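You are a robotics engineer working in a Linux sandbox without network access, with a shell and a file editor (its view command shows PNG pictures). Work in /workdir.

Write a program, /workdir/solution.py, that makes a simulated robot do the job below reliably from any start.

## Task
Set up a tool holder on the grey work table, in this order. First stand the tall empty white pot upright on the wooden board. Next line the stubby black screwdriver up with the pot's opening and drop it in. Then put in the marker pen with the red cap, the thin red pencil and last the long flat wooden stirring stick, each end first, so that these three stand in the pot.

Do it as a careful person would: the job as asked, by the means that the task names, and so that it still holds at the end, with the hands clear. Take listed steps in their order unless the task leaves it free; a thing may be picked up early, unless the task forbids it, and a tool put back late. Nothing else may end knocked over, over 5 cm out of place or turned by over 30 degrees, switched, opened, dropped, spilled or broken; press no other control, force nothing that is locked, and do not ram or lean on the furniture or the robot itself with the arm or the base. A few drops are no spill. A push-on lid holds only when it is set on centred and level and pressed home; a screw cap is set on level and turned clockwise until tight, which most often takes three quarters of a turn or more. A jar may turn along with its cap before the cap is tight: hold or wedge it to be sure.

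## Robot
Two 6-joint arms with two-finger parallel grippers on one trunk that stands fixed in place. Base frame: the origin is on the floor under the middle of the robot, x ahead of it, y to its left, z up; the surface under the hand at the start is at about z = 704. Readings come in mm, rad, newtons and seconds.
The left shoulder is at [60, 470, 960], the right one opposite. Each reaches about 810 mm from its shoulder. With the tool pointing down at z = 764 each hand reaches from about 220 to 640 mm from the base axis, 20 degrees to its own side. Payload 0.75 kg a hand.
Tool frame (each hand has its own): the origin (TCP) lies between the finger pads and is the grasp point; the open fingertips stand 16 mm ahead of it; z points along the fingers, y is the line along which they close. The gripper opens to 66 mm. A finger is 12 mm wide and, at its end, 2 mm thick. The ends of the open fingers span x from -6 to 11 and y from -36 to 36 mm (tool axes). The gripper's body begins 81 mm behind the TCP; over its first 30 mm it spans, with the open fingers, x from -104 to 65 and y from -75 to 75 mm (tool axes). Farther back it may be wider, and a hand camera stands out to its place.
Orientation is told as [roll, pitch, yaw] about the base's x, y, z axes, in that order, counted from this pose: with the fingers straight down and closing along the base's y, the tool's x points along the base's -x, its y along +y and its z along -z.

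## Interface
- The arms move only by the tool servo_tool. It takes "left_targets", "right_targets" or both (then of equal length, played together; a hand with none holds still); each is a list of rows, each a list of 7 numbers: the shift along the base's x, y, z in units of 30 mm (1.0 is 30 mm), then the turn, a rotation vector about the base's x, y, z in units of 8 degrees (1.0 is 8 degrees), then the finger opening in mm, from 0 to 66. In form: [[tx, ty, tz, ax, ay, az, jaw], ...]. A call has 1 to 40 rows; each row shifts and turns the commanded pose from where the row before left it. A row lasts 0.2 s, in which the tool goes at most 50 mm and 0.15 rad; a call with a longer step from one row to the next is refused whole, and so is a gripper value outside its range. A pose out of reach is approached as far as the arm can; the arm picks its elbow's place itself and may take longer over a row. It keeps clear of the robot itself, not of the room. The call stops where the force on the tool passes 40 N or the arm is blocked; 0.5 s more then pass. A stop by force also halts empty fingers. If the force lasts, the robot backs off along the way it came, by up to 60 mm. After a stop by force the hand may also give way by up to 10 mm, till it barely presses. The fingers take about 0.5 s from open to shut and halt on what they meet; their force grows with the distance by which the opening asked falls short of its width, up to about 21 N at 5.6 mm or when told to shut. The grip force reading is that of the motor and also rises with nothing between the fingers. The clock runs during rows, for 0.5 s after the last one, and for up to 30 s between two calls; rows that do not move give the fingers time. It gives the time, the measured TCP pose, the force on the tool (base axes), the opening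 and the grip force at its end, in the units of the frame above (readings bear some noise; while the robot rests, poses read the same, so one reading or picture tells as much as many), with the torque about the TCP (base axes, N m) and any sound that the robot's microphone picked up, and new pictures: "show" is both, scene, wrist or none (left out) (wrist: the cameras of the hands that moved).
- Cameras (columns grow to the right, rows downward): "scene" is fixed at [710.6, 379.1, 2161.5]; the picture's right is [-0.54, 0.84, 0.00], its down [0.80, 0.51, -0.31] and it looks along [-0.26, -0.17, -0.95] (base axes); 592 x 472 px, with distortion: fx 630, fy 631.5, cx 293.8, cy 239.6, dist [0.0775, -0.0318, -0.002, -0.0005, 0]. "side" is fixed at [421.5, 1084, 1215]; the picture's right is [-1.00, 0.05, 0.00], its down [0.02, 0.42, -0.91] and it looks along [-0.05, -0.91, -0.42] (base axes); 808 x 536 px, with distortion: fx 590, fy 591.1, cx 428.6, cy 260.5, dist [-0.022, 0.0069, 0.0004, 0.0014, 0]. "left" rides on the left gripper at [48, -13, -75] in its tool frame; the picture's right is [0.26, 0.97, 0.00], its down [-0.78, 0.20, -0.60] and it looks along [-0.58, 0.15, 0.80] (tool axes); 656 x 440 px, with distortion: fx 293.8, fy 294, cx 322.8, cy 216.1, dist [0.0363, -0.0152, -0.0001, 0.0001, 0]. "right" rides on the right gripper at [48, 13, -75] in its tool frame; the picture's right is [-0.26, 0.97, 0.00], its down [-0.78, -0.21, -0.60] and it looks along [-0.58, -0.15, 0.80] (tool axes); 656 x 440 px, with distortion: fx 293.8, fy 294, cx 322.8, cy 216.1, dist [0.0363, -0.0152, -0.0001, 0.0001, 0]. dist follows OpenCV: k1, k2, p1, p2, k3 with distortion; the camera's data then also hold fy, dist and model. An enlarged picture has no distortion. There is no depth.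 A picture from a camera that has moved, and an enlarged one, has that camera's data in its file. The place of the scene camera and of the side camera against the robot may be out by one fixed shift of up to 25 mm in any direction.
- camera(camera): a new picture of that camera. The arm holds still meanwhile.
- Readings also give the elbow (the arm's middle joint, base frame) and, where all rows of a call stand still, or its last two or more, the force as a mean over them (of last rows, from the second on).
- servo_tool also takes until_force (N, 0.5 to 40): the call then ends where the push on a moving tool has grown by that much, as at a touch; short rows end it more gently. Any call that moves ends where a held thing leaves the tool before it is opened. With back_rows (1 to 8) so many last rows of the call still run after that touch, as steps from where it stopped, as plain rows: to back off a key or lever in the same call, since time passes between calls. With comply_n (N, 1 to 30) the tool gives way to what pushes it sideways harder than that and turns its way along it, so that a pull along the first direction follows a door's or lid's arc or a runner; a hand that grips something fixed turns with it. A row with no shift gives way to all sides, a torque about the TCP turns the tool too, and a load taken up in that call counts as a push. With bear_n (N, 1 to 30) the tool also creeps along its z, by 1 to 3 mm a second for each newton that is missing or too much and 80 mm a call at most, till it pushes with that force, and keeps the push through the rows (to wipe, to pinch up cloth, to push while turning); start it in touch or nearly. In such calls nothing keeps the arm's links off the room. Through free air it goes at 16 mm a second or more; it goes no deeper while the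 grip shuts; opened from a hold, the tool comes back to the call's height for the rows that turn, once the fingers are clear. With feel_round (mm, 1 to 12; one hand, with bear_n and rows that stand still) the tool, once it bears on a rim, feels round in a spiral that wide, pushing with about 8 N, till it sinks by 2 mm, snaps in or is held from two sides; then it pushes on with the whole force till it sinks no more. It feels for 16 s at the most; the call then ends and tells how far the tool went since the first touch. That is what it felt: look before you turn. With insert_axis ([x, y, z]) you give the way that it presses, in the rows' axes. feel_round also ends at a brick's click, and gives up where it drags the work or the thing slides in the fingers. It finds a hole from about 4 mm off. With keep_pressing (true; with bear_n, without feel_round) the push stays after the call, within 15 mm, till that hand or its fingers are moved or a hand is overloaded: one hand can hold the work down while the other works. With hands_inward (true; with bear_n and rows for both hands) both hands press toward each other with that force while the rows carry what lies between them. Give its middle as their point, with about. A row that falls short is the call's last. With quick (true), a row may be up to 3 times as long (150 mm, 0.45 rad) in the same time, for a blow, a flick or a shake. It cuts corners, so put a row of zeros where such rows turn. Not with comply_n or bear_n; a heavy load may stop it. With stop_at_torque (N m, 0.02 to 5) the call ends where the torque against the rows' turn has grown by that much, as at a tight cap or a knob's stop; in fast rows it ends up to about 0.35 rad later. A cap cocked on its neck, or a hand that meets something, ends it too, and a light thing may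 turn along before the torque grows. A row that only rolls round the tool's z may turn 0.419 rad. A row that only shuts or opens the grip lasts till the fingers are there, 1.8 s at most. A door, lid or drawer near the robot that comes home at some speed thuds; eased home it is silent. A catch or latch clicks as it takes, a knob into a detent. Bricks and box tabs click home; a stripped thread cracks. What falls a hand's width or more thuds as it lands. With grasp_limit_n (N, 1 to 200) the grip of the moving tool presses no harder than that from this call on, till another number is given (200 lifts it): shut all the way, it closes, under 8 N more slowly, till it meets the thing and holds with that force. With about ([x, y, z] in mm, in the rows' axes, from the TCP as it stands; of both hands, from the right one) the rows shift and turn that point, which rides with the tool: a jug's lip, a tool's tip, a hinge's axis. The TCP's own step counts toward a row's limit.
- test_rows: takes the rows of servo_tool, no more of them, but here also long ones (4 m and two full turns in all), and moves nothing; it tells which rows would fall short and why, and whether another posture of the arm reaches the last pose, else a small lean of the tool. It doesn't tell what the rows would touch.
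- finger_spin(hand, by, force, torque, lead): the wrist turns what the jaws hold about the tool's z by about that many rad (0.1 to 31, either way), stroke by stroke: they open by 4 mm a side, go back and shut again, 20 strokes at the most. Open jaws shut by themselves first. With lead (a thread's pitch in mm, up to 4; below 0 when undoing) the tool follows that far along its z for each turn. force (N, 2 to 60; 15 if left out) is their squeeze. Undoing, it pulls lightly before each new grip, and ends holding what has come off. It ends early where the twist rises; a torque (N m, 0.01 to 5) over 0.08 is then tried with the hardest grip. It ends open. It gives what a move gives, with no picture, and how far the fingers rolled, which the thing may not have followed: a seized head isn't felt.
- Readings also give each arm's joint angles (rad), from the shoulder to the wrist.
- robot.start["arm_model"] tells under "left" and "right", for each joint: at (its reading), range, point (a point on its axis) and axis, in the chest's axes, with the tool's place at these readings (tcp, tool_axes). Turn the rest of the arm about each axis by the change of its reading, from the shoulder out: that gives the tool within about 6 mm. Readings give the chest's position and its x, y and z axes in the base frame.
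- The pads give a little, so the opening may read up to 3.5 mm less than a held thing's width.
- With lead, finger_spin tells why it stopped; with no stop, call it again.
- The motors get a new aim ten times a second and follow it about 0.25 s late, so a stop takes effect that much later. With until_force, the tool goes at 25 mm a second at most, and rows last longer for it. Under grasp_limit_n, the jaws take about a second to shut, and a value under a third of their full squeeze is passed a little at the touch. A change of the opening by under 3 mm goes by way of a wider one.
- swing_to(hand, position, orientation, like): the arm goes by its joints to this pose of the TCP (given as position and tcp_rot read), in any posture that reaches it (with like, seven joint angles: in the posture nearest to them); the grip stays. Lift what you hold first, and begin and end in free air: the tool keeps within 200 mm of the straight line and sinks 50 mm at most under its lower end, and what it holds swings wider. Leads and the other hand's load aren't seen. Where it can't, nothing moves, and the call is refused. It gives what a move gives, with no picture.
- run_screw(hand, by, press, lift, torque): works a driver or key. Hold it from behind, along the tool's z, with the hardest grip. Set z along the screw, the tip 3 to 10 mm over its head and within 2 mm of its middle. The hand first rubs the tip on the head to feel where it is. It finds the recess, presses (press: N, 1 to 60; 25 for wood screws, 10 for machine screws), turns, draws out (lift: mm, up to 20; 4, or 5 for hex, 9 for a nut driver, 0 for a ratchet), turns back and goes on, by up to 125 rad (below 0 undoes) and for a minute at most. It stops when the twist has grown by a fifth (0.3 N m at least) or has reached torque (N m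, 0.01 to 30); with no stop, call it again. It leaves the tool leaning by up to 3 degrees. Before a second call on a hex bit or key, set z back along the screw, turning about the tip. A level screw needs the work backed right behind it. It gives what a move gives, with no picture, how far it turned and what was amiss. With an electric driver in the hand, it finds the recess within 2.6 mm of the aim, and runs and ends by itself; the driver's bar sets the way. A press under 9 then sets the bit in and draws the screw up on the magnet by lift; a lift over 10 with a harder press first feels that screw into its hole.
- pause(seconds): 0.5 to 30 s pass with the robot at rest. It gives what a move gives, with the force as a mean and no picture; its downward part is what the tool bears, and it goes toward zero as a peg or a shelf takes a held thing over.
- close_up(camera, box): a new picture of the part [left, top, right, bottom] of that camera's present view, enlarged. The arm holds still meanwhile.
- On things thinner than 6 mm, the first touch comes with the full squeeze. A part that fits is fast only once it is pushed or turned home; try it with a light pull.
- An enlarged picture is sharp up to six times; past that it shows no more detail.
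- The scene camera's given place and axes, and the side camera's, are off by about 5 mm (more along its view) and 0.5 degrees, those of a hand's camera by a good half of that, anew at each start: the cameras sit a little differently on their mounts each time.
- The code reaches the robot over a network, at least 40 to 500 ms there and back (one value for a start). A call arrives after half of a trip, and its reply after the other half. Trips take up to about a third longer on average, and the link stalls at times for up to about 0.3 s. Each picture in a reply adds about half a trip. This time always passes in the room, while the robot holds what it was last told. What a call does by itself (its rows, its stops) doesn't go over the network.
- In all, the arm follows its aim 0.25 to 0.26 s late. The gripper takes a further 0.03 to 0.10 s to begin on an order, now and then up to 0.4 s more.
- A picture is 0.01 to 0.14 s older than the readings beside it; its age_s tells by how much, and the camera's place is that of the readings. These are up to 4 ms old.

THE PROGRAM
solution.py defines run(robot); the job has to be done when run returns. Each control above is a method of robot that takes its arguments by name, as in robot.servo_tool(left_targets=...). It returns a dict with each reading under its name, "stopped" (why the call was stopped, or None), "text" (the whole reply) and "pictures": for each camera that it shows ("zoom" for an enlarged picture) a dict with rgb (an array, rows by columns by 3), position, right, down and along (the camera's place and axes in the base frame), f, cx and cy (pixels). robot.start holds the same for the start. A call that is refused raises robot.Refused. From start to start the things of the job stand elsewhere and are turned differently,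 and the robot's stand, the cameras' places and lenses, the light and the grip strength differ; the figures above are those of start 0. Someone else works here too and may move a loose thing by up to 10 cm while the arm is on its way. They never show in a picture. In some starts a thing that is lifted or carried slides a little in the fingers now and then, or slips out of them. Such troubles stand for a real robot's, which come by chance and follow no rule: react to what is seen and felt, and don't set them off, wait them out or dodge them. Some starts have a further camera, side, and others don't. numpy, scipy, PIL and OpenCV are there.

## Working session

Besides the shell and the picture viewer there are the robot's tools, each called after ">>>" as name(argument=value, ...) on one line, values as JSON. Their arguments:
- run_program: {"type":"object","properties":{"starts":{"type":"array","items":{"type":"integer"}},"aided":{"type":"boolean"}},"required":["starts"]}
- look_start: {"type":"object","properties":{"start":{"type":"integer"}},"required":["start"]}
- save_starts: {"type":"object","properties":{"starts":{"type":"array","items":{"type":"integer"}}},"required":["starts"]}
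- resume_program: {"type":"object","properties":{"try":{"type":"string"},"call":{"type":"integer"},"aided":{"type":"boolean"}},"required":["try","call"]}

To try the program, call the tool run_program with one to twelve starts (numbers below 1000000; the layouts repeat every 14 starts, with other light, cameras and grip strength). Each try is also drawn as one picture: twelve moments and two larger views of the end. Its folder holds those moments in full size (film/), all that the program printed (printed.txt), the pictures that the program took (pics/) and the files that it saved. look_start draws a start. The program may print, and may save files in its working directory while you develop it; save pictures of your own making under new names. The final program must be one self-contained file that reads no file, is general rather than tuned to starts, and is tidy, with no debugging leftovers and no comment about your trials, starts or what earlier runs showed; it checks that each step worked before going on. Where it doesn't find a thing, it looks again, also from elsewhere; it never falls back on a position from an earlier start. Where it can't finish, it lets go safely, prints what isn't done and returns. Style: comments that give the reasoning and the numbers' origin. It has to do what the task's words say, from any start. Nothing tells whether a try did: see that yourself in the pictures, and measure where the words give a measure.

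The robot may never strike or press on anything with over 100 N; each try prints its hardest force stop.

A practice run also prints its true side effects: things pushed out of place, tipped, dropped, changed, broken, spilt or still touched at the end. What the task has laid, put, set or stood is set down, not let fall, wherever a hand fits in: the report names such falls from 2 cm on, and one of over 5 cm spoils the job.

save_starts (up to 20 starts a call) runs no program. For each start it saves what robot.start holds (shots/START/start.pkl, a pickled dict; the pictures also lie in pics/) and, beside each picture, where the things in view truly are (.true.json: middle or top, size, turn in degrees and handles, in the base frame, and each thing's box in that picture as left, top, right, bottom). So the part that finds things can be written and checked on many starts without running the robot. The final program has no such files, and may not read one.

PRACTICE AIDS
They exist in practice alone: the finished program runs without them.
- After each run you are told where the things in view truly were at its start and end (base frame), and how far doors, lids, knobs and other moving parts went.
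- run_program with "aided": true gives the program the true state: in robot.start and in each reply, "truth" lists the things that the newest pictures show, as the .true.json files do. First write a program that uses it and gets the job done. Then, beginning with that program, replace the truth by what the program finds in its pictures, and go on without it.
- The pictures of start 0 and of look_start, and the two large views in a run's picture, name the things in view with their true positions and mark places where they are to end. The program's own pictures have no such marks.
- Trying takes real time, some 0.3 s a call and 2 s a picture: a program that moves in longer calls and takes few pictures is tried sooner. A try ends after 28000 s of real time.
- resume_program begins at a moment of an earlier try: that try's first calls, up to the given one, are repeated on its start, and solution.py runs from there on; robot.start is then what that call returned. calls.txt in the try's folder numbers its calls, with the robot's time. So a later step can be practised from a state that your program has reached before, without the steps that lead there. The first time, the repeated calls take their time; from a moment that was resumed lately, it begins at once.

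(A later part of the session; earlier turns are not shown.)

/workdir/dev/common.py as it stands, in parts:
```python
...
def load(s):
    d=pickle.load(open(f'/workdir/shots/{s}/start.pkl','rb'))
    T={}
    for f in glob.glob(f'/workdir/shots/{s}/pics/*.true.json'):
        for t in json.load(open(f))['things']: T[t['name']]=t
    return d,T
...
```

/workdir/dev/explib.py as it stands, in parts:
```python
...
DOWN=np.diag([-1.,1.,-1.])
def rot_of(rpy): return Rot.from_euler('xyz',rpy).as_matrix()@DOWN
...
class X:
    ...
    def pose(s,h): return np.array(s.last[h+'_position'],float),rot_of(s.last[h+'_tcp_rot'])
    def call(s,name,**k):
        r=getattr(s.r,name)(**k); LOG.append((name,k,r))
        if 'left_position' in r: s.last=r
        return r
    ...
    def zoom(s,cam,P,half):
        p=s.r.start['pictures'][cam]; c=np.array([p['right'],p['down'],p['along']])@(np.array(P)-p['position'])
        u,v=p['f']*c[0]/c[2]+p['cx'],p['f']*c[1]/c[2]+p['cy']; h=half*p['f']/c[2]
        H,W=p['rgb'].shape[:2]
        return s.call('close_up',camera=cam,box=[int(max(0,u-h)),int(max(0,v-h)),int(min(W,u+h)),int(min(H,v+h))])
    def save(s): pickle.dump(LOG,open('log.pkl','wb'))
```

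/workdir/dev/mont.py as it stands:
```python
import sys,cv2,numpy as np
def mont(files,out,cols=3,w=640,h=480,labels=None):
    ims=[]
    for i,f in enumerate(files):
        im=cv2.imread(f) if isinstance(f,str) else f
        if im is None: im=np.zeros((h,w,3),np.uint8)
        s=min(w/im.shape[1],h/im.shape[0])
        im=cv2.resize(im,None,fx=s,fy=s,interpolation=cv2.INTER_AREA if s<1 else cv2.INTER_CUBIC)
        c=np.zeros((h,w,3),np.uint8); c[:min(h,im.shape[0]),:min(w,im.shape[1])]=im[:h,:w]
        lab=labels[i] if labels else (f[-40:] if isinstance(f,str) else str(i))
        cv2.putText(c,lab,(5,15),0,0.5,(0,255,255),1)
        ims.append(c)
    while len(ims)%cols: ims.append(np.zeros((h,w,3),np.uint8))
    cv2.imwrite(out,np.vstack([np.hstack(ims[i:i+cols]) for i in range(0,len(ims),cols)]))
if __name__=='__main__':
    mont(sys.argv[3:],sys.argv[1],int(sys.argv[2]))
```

>>> run_program(starts=[3], aided=true)

```text
start 3: the program ran to its end; ended at 37 s after 39 calls; force stops 0; side effects: none; picture: runs/002_start3/film.png
truly, at the start (base frame, mm): mixing pot middle [403.0, 213.0, 769.0], turned -82.0 degrees; sample board middle [415.0, -41.0, 710.0], turned 17.0 degrees; stubby screwdriver middle [451.0, -349.0, 720.0], turned -22.0 degrees; marker pen middle [585.0, -186.0, 713.0], turned 77.0 degrees; pencil middle [427.0, -245.0, 708.0], turned 144.0 degrees; stirring stick middle [438.0, 470.0, 708.0], turned -101.0 degrees
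truly, at the end (base frame, mm): mixing pot middle [403.0, 213.0, 769.0], turned -82.0 degrees; sample board middle [415.0, -41.0, 710.0], turned 17.0 degrees; stubby screwdriver middle [451.0, -349.0, 720.0], turned -22.0 degrees; marker pen middle [585.0, -186.0, 713.0], turned 77.0 degrees; pencil middle [427.0, -245.0, 708.0], turned 144.0 degrees; stirring stick middle [438.0, 470.0, 708.0], turned -101.0 degrees; notched spreader middle [695.0, -524.0, 739.0], turned -86.0 degrees
 10 (row 3: joint 2 at its end (1 is at the shoulder); short by 12.0 mm and 0.0 rad; no clear posture reaches the last pose from here)', 'right hand would fall short': 'row 3, 4, 5, 6, 7, 8, 9, 10 (row 3: joint 2 at its end (1 is at the shoulder); short by 12.0 mm and 0.0 rad; no clear posture reaches the last pose from here)', 'truth': [{'name': 'mixing pot', 'centre': [403.0, 213.0, 769.0], 'size': [136.0, 133.0, 130.0], 'yaw': -82.0, 'tilt': 0, 'foot_top_z': [704.0, 834.0]}, {'name': 'sample board', 'centre': [415.0, -41.0, 710.0], 'size': [220.0, 180.0, 12.0], 'yaw': 17.0, 'tilt': 0, 'foot_top_z': [704.0, 716.0]}, {'name': 'stubby screwdriver', 'centre': [451.0, -349.0, 720.0], 'size': [95.0, 36.0, 33.0], 'yaw': -22.0, 'tilt': 0, 'foot_top_z': [704.0, 737.0], 'handles': [[427.0, -339.0, 720.0]]}, {'name': 'marker pen', 'centre': [585.0, -186.0, 713.0], 'size': [135.0, 20.0, 18.0], 'yaw': 77.0, 'tilt': 0, 'foot_top_z': [704.0, 722.0]}, {'name': 'pencil', 'centre': [427.0, -245.0, 708.0], 'size': [172.0, 8.0, 8.0], 'yaw': 144.0, 'tilt': 0, 'foot_top_z': [704.0, 712.0]}, {'name': 'stirring stick', 'centre': [438.0, 470.0, 708.0], 'size': [240.0, 22.0, 8.0], 'yaw': -101.0, 'tilt': 0, 'foot_top_z': [704.0, 712.0]}, {'name': 'notched spreader', 'centre': [695.0, -524.0, 739.0], 'size': [207.0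, 80.0, 70.0], 'yaw': -86.0, 'tilt': 0, 'foot_top_z': [704.0, 774.0]}], 'pictures': {}}
{'stopped': None, 'text': 'taken', 'taken': '', 'truth': [{'name': 'mixing pot', 'centre': [403.0, 213.0, 769.0], 'size': [136.0, 133.0, 130.0], 'yaw': -82.0, 'tilt': 0, 'foot_top_z': [704.0, 834.0]}, {'name': 'sample board', 'centre': [415.0, -41.0, 710.0], 'size': [220.0, 180.0, 12.0], 'yaw': 17.0, 'tilt': 0, 'foot_top_z': [704.0, 716.0]}, {'name': 'stubby screwdriver', 'centre': [451.0, -349.0, 720.0], 'size': [95.0, 36.0, 33.0], 'yaw': -22.0, 'tilt': 0, 'foot_top_z': [704.0, 737.0], 'handles': [[427.0, -339.0, 720.0]]}, {'name': 'marker pen', 'centre': [585.0, -186.0, 713.0], 'size': [135.0, 20.0, 18.0], 'yaw': 77.0, 'tilt': 0, 'foot_top_z': [704.0, 722.0]}, {'name': 'pencil', 'centre': [427.0, -245.0, 708.0], 'size': [172.0, 8.0, 8.0], 'yaw': 144.0, 'tilt': 0, 'foot_top_z': [704.0, 712.0]}, {'name': 'stirring stick', 'centre': [438.0, 470.0, 708.0], 'size': [240.0, 22.0, 8.0], 'yaw': -101.0, 'tilt': 0, 'foot_top_z': [704.0, 712.0]}, {'name': 'notched spreader', 'centre': [695.0, -524.0, 739.0], 'size': [207.0, 80.0, 70.0], 'yaw': -86.0, 'tilt': 0, 'foot_top_z': [704.0, 774.0]}]}
```

```bash
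cd /workdir; ls runs/002_start3 runs/002_start3/pics; cut -c1-330 runs/002_start3/printed.txt | sed -n 2,200p; python3 - <<'E'
import pickle
L=pickle.load(open('/workdir/runs/002_start3/log.pkl','rb'))
for n,k,r in L:
    if n=='close_up': print(k,{k:(v if k!='rgb' else v.shape) for k,v in r['pictures']['zoom'].items()}); break
E
```

```text
runs/002_start3:
calls.txt
film
film.png
log.pkl
pics
printed.txt
solution.py

runs/002_start3/pics:
000_left.json
000_left.png
000_right.json
000_right.png
000_scene.json
000_scene.png
000_side.json
000_side.png
001_zoom.json
001_zoom.png
002_zoom.json
002_zoom.png
003_zoom.json
003_zoom.png
004_zoom.json
004_zoom.png
005_zoom.json
005_zoom.png
009_zoom.json
009_zoom.png
016_zoom.json
016_zoom.png
017_right.json
017_right.png
018_zoom.json
018_zoom.png
019_right.json
019_right.png
021_zoom.json
021_zoom.png
022_right.json
022_right.png
038_zoom.json
038_zoom.png
045_scene.json
045_scene.png
{'stopped': None, 'text': '2.43 times; it has an f, cx and cy of its own', '2.43 times; it has an f, cx and cy of its own': '', 'truth': [{'name': 'mixing pot', 'centre': [403.0, 213.0, 769.0], 'size': [136.0, 133.0, 130.0], 'yaw': -82.0, 'tilt': 0, 'foot_top_z': [704.0, 834.0]}, {'name': 'sample board', 'centre': [415.0, -41.0,
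hold right t 2.1 cmd [ 332.9 -119.7 1020.3] err [0. 0. 0.] [ 0.06  0.11 -0.  ] F [-2.4, -1.3, -1.9] w 66.0 0.1 None
hold right t 2.9 cmd [ 332.9 -119.7 1020.3] err [0. 0. 0.] [ 0.06  0.11 -0.  ] F [-1.2, -0.6, -0.7] w 66.0 0.0 None
hold right t 3.8 cmd [ 332.9 -119.7 1020.3] err [0. 0. 0.] [ 0.06  0.11 -0.  ] F [-1.6, -1.2, -1.2] w 66.0 0.1 None
 right t 5.4 cmd [ 400. -200. 1000.] err [ 0.6  1.9 -7.4] [-0.52  1.15  0.01] F [12.3, 10.7, 2.2] w 66.0 0.0 None
t: 5.4
left_position: [333.6, 119.8, 1019.5]
left_tcp_rot: [0.009, 0.007, 0.0]
left_ft_force: [3.0, -5.5, 2.5]
left_moment: [0.26, 0.09, 0.02]
left_gripper_width: 65.9
left_finger_force: 0.0
left_joint angles: [0.908, 0.305, 0.0, 1.297, 0.002, 1.552, 0.906]
left_elbow: [151.3, 354.0, 1229.8]
right_position: [400.6, -198.1, 992.6]
right_tcp_rot: [-0.009, 0.02, 0.0]
right_ft_force: [12.3, 10.7, 2.2]
right_moment: [-0.27, 0.18, 0.0]
right_gripper_width: 66.0
right_finger_force: 0.0
right_joint angles: [0.672, 0.288, 0.0, 1.41, 0.005, 1.464, 0.67]
right_elbow: [171.7, -381.4, 1231.3]
right joints allow a turn about the tool's z of: [2.269, -3.665]
chest position: [-0.0, 0.1, 960.1]
chest axes: [[1.0, 0.0, 0.0], [0.0, 1.0, 0.0], [0.0, 0.0, 1.0]]
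hold right t 6.2 cmd [ 400. -200. 1000.] err [ 1.   1.1 -7.5] [-0.52  1.15  0.01] F [12.9, 11.6, 3.6] w 66.0 0.1 None
hold right t 7.1 cmd [ 400. -200. 1000.] err [ 0.9  1.  -7.5] [-0.52  1.15  0.01] F [12.5, 11.5, 2.8] w 66.0 0.0 None
 right t 10.5 cmd [ 400. -200. 1000.] err [-1.3 -1.2 -3. ] [-0.28  2.41 -0.4 ] F [-8.4, -6.1, -6.2] w 66.0 0.1 None
 right t 12.0 cmd [ 400. -200. 1000.] err [-1.2 -1.3 -2.2] [-0.28  2.41 -0.22] F [-7.9, -5.6, -5.3] w 0.0 23.1 None
 right t 15.7 cmd [ 400. -200. 1000.] err [ 1.  -0.7 -8.7] [-0.17  1.32  0.  ] F [12.2, 9.1, 1.1] w 0.0 22.6 None
 right t 18.6 cmd [550. -80. 800.] err [-15.1 -12.7  39.1] [ 1.6  -1.32  0.02] F [-25.2, -20.0, 8.1] w 30.1 0.1 None
 right t 20.0 cmd [ 500. -120.  760.] err [-21.3 -17.3   4.2] [-0.57  1.32 -0.39] F [18.5, 13.8, -7.6] w 30.1 0.1 None
 right t 21.3 cmd [ 500. -120.  735.] err [-19.3 -15.4  23.3] [ 0.51 -0.23 -0.4 ] F [5.1, 4.1, 2.2] w 30.1 0.1 None
 right t 22.1 cmd [ 500. -120.  731.] err [-18.9 -14.7  25.9] [ 0.74 -0.29 -0.4 ] F [-1.1, -1.5, 4.5] w 30.1 0.2 None
 right t 22.9 cmd [ 500. -120.  728.] err [-19.1 -14.8  26.3] [ 0.74 -0.29 -0.4 ] F [-2.3, -2.5, 4.6] w 30.1 0.1 None
 right t 23.8 cmd [ 500. -120.  725.] err [-19.  -14.9  25.5] [ 0.74 -0.29 -0.4 ] F [-3.5, -2.7, 6.3] w 30.1 0.0 None
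 right t 24.7 cmd [ 500. -120.  722.] err [-19.5 -14.9  25.4] [ 0.63 -0.29 -0.4 ] F [-3.8, -3.3, 5.3] w 30.1 0.1 None
 right t 25.6 cmd [ 500. -120.  719.] err [-19.1 -14.5  26.4] [ 0.8  -0.52 -0.4 ] F [2.4, 2.0, 4.9] w 30.1 0.0 None
 right t 26.4 cmd [ 500. -120.  716.] err [-19.6 -15.4  25.5] [ 0.69 -0.4  -0.4 ] F [-0.1, -0.1, 5.0] w 30.1 0.1 None
 right t 27.2 cmd [ 500. -120.  713.] err [-19.6 -15.3  24.6] [ 0.69 -0.4  -0.28] F [0.4, -0.8, 5.2] w 30.1 0.0 None
 right t 28.1 cmd [ 500. -120.  710.] err [-20.3 -15.6  24. ] [ 0.63 -0.17 -0.29] F [-6.0, -4.8, 5.1] w 30.1 0.0 None
 right t 28.9 cmd [ 500. -120.  707.] err [-20.7 -16.1  24. ] [ 0.52 -0.17 -0.29] F [-8.5, -6.0, 5.9] w 30.1 0.0 None
 right t 29.7 cmd [ 500. -120.  704.] err [-21.3 -16.5  23.5] [ 0.29 -0.   -0.29] F [-13.7, -10.7, 7.2] w 30.1 0.1 None
 right t 30.6 cmd [ 500. -120.  701.] err [-20.9 -15.3  24.3] [ 0.52 -0.23 -0.29] F [-5.3, -4.2, 5.2] w 30.1 0.0 None
 right t 32.5 cmd [ 500. -120.  750.] err [-27.3 -19.9  -2.4] [-0.91  1.61 -0.22] F [5.5, 4.2, -8.4] w 30.1 0.1 None
 right t 34.5 cmd [ 500. -120.  690.] err [-22.8 -16.1  57.2] [ 0.17  0.29 -0.17] F [-7.2, -5.9, 0.5] w 30.1 0.1 stopped in row 7 (right hand): the force on the tool changed by as much as was asked; the commanded pose now lies on the row's line, as far along as the tool got
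t: 34.5
left_position: [333.5, 120.2, 1019.4]
left_tcp_rot: [0.007, 0.007, 0.002]
left_ft_force: [3.6, -6.0, 3.3]
left_moment: [0.3, 0.2, 0.0]
left_gripper_width: 65.9
left_finger_force: 0.0
left_joint angles: [0.906, 0.304, 0.0, 1.3, 0.002, 1.55, 0.906]
left_elbow: [150.3, 356.8, 1230.0]
right_position: [477.2, -136.1, 747.2]
right_tcp_rot: [0.003, 0.005, -0.003]
right_ft_force: [-7.2, -5.9, 0.5]
right_moment: [0.18, -0.25, 0.0]
right_gripper_width: 30.1
right_finger_force: 0.1
right_joint angles: [0.672, 0.915, 0.0, 1.175, 0.007, 1.056, 0.672]
right_elbow: [272.9, -298.6, 1098.0]
right joints allow a turn about the tool's z of: [2.269, -3.665]
chest position: [-0.0, 0.1, 960.1]
chest axes: [[1.0, 0.0, 0.0], [0.0, 1.0, 0.0], [0.0, 0.0, 1.0]]
stopped in row 7 (right hand): the force on the tool changed by as much as was asked; the commanded pose now lies on the row's line, as far along as the tool got
hold right t 35.3 cmd [ 500. -120.  690.] err [-22.8 -16.1  57.2] [ 0.17  0.29 -0.17] F [1.5, 2.0, -0.3] w 30.1 0.1 None
up100 right t 36.8 cmd [ 500. -120.  790.] err [-26.2 -17.8  36.8] [-0.91  1.78 -0.1 ] F [0.6, -0.5, -7.5] w 30.1 0.0 None
{'stopped': None, 'text': 'right hand would fall short: row 3, 4, 5, 6, 7, 8, 9, 10 (row 3: joint 2 at its end (1 is at the shoulder); short by 12.0 mm and 0.0 rad; no clear posture reaches the last pose from here)', 'right hand would fall short': 'row 3, 4, 5, 6, 7, 8, 9, 10 (row 3: joint 2 at its end (1 is at the shoulder); sh
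{'stopped': None, 'text': 'taken', 'taken': '', 'truth': [{'name': 'mixing pot', 'centre': [403.0, 213.0, 769.0], 'size': [136.0, 133.0, 130.0], 'yaw': -82.0, 'tilt': 0, 'foot_top_z': [704.0, 834.0]}, {'name': 'sample board', 'centre': [415.0, -41.0, 710.0], 'size': [220.0, 180.0, 12.0], 'yaw': 17.0, 'tilt': 0, 'foot_top_z': [70
{'camera': 'side', 'box': [467, 264, 594, 391]} {'position': array([1279.3,  -45.9, 1246.5]), 'right': array([0.119 , 0.9929, 0.    ]), 'down': array([ 0.376 , -0.0451, -0.9255]), 'along': array([-0.919 ,  0.1101, -0.3787]), 'f': 2888.8, 'cx': -28.9, 'cy': -14.8, 'age_s': 0.113, 'rgb': (539, 808, 3)}
```

```bash
cd /workdir/runs/002_start3/pics; python3 /workdir/dev/mont.py /tmp/a.png 3 001_zoom.png 002_zoom.png 003_zoom.png 004_zoom.png 005_zoom.png 019_right.png;  python3 - <<'E'
import sys; sys.path.insert(0,'/workdir/dev')
from mont import mont
mont(['009_zoom.png','016_zoom.png','018_zoom.png','021_zoom.png'],'/tmp/b.png',2,808,540)
E
```

```text
(no output)
```

View /tmp/a.png

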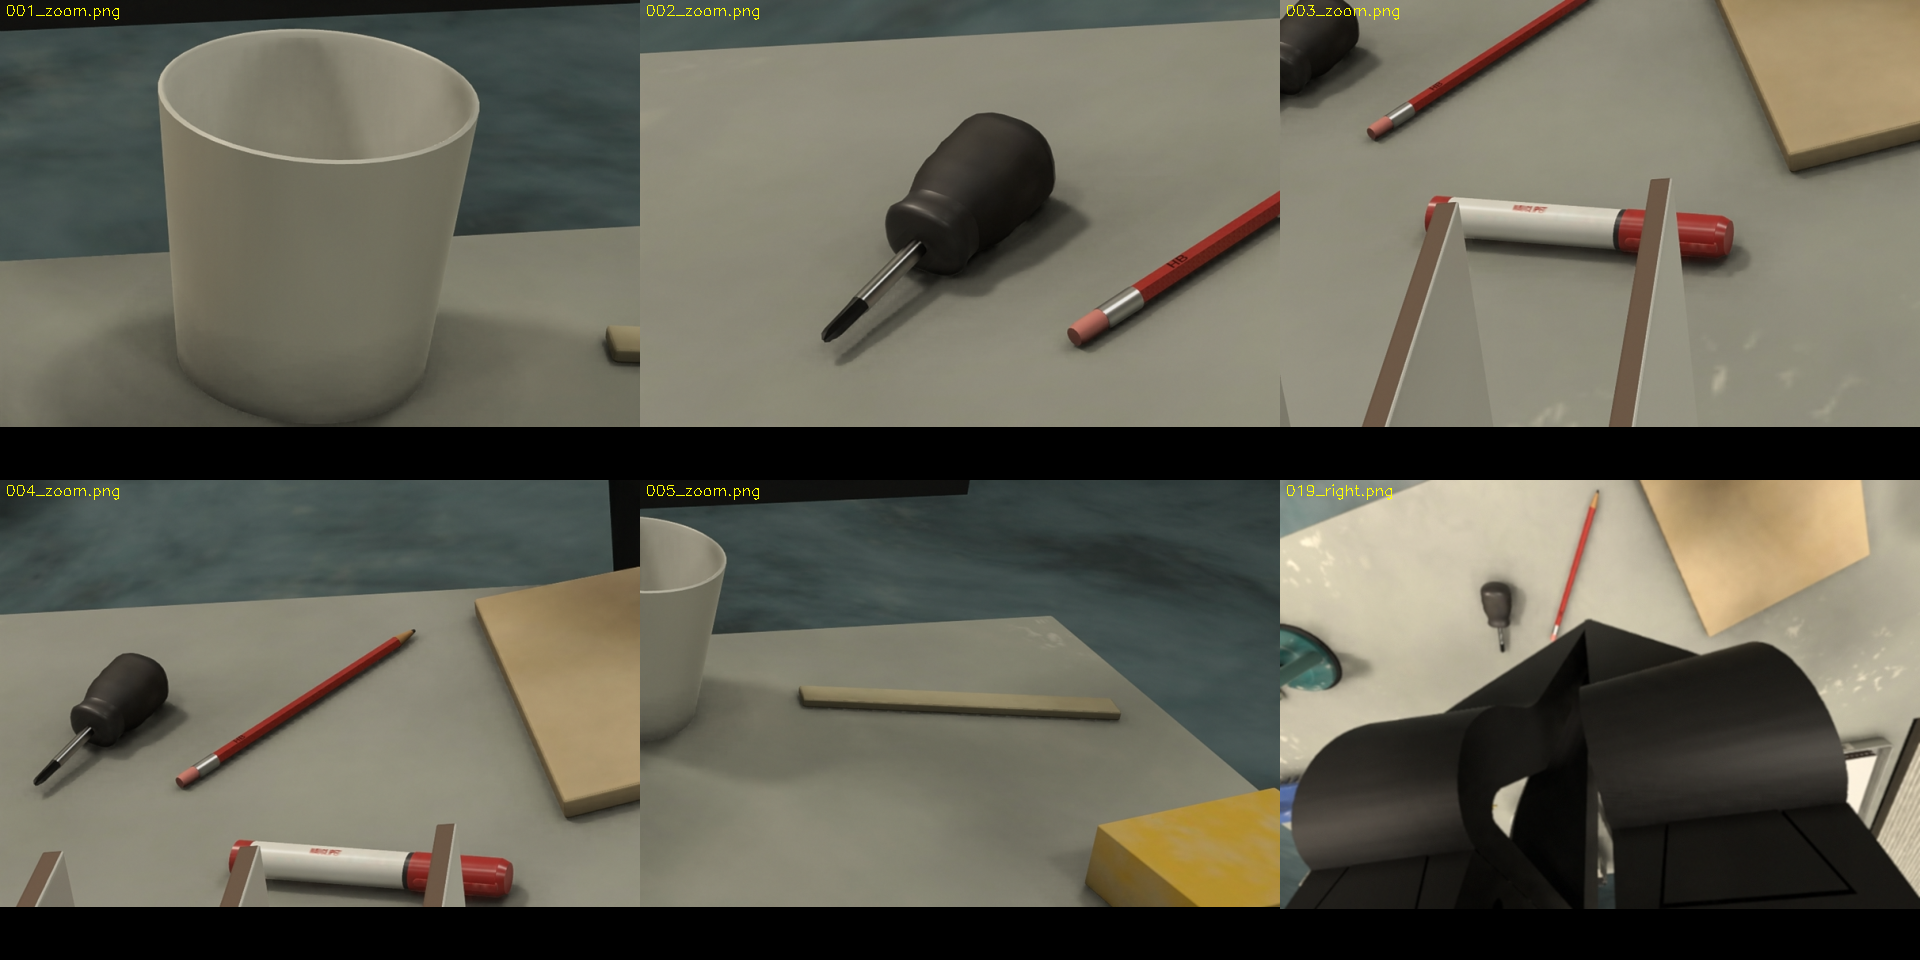

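View /tmp/b.png

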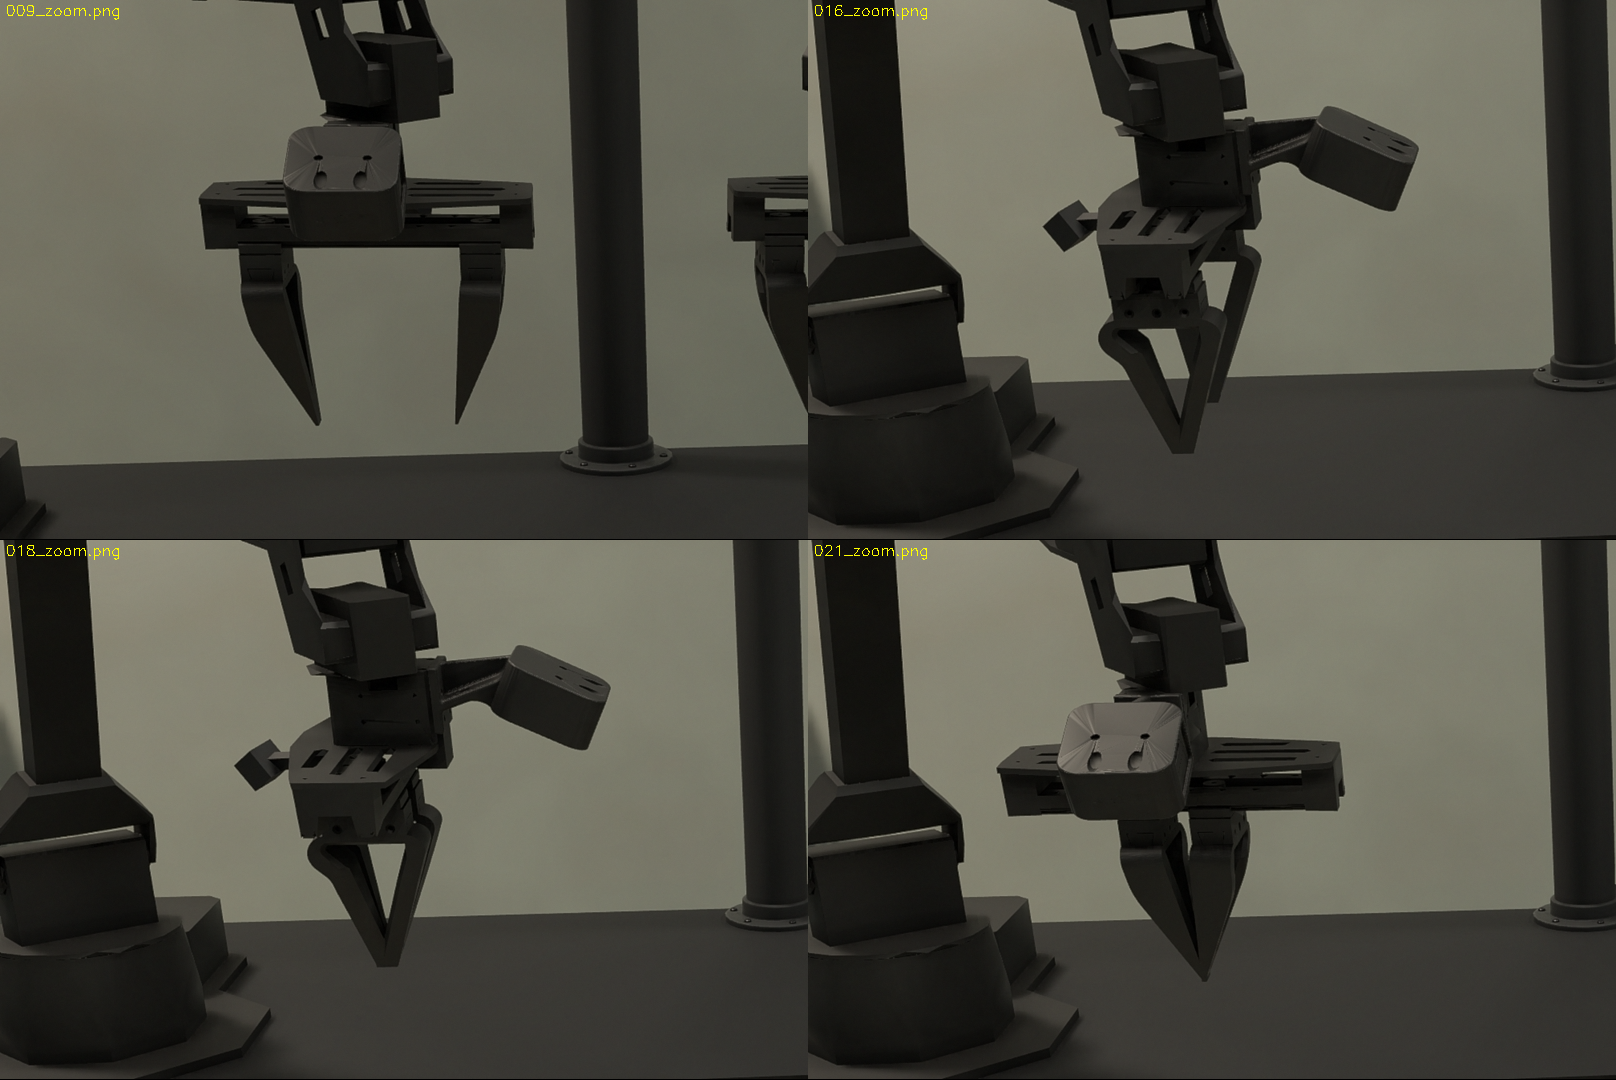

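```bash
cd /workdir; cat > dev/kin.py <<'E'
def Rz(a): c,s=np.cos(a),np.sin(a); return np.array([[c,-s,0],[s,c,0],[0,0,1.]])
def Ry(a): c,s=np.cos(a),np.sin(a); return np.array([[c,0,s],[0,1.,0],[-s,0,c]])
L1=np.hypot(59.55,300); A0=np.arctan2(59.55,300); L2=300.; L3=199.7
LIM=np.array([[-3.054,3.054],[-1.815,1.2217],[.035,3.107],[-3.054,3.054],[-1.833,2.199],[-3.054,3.054]])
SH={'left':np.array([60,470,960.]),'right':np.array([60,-470,960.])}; SG={'left':-1,'right':1}
def q6(q): return np.delete(np.array(q,float),2)
def fk(h,q):
    s=SG[h]; B=Rz(s*q[0]); e=SH[h]+B@Ry(q[1]+A0)[:,2]*L1; F=B@Ry(q[1]+q[2]); w=e+F[:,2]*L2
    R=F@Rz(s*q[3])@Ry(q[4])@Rz(s*q[5]); return w+R[:,2]*L3,R
def ik(h,p,R):
    s=SG[h]; w=p-R[:,2]*L3-SH[h]; az=np.arctan2(w[1],w[0]); r=np.hypot(w[0],w[1]); d=np.linalg.norm(w)
    if d>L1+L2-1: return None
    a=np.arctan2(r,w[2])-np.arccos((L1*L1+d*d-L2*L2)/(2*L1*d)); b=np.pi-np.arccos((L1*L1+L2*L2-d*d)/(2*L1*L2))
    M=(Rz(az)@Ry(a+b)).T@R
    return np.array([s*az,a-A0,b+A0,s*np.arctan2(M[1,2],M[0,2]),np.arccos(M[2,2]),s*np.arctan2(M[2,1],-M[2,0])])
def okq(q,m=.1): return q is not None and np.all(q>LIM[:,0]+m) and np.all(q<LIM[:,1]-m) and q[4]>.3
def jgo(x,h,q1,jaw=None,**k):
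    p0,R0=x.cmd[h]; q0=ik(h,p0,R0); n=2
    while True:
        P=[fk(h,q0+(q1-q0)*t) for t in np.linspace(0,1,n+1)]
        D=[(b[0]-a[0],Rot.from_matrix(b[1]@a[1].T).as_rotvec()) for a,b in zip(P,P[1:])]
        if max(max(np.linalg.norm(d)/40,np.linalg.norm(w)/.14) for d,w in D)<1: break
        n+=1
    if jaw is not None: x.jaw[h]=jaw
    rows=[list(d/30)+list(np.degrees(w)/8)+[x.jaw[h]] for d,w in D]+[[0]*6+[x.jaw[h]]]*2
    for i in range(0,len(rows),40):
        r=x.call('servo_tool',**{h+'_targets':rows[i:i+40]},**(k if i+40>=len(rows) else {}))
    x.cmd[h]=fk(h,q1); pm,Rm=x.pose(h)
    print(h,'t',r['t'],'q',q1,'dq',np.degrees(q6(r[h+'_joint angles'])-q1),'err',pm-x.cmd[h][0],r['stopped'])
    return r
E
cat > dev/exp2.py <<'E'
def run(robot):
    x=X(robot); rng=np.random.default_rng(1)
    try:
        T={t['name']:t for t in robot.start['truth']}
        b=np.array(T['sample board']['centre'])
        park={h:np.array([-.3,-.5,1.9,0,1.6,0]) for h in SH}
        jgo(x,'left',park['left']); jgo(x,'right',park['right'],show='scene')
        x.zoom('scene',b,200); x.zoom('scene',T['mixing pot']['centre'],200); x.zoom('scene',T['pencil']['centre'],200)
        for h in ('right','left'):
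            n=0
            while n<14:
                az=rng.uniform(-np.pi,np.pi); tilt=rng.uniform(-.8,.5)
                R=Rz(az)@Ry(-tilt)@DOWN
                look=R@np.array([-np.sin(.38),0,np.cos(.38)])
                p=b-look*rng.uniform(270,340)-R@[48,0,-75]
                q=ik(h,p,R)
                if not okq(q) or p[2]<880: continue
                q0=ik(h,*x.cmd[h]); good=True
                for t in np.linspace(0,1,20):
                    pp,RR=fk(h,q0+(q-q0)*t)
                    pts=pp+np.array([[0,0,16],[-104,0,-81],[70,0,-75],[0,75,-81],[0,-75,-81]])@RR.T
                    if pts[:,2].min()<880: good=False
                if not good: continue
                jgo(x,h,q,show='wrist'); n+=1
            q=ik(h,*x.cmd[h]); q[1]-=.5; jgo(x,h,q)
            jgo(x,h,park[h])
    finally: x.save()
E
cat dev/explib.py dev/kin.py > /tmp/k.py; cat >> /tmp/k.py <<'E'
L=pickle.load(open('/workdir/runs/002_start3/log.pkl','rb'))
for n,k,r in L[::4]:
    if 'right_position' in r:
        for h in SH:
            q=q6(r[h+'_joint angles']); p,R=fk(h,q); print(h,p-r[h+'_position'],np.degrees(Rot.from_matrix(R@rot_of(r[h+'_tcp_rot']).T).as_rotvec()),ik(h,p,R)-q)
print(fk('left',np.array([-.3,-.5,1.9,0,1.6,0])))
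E
python3 /tmp/k.py | tail -8; cat dev/explib.py dev/kin.py dev/exp2.py > solution.py
```

```text
right [ 0.01 -0.1  -0.05] [ 0.03  0.05 -0.04] [-0. -0.  0. -0.  0. -0.]
left [ 0.08  0.12 -0.63] [0.09 0.13 0.  ] [ 0.  0.  0.  0.  0. -0.]
right [-0.49 -0.18 -0.36] [-0.01  0.15  0.07] [-0.  0.  0. -0.  0. -0.]
left [ 0.08  0.02 -0.53] [ 0.09  0.01 -0.11] [ 0.  0.  0.  0.  0. -0.]
right [-0.32 -0.71 -0.01] [-0.06  0.13 -0.03] [ 0. -0. -0.  0.  0.  0.]
(array([ 281.88,  538.63, 1105.11]), array([[-0.95, -0.3 ,  0.13],
       [-0.29,  0.96,  0.04],
       [-0.14,  0.  , -0.99]]))
```

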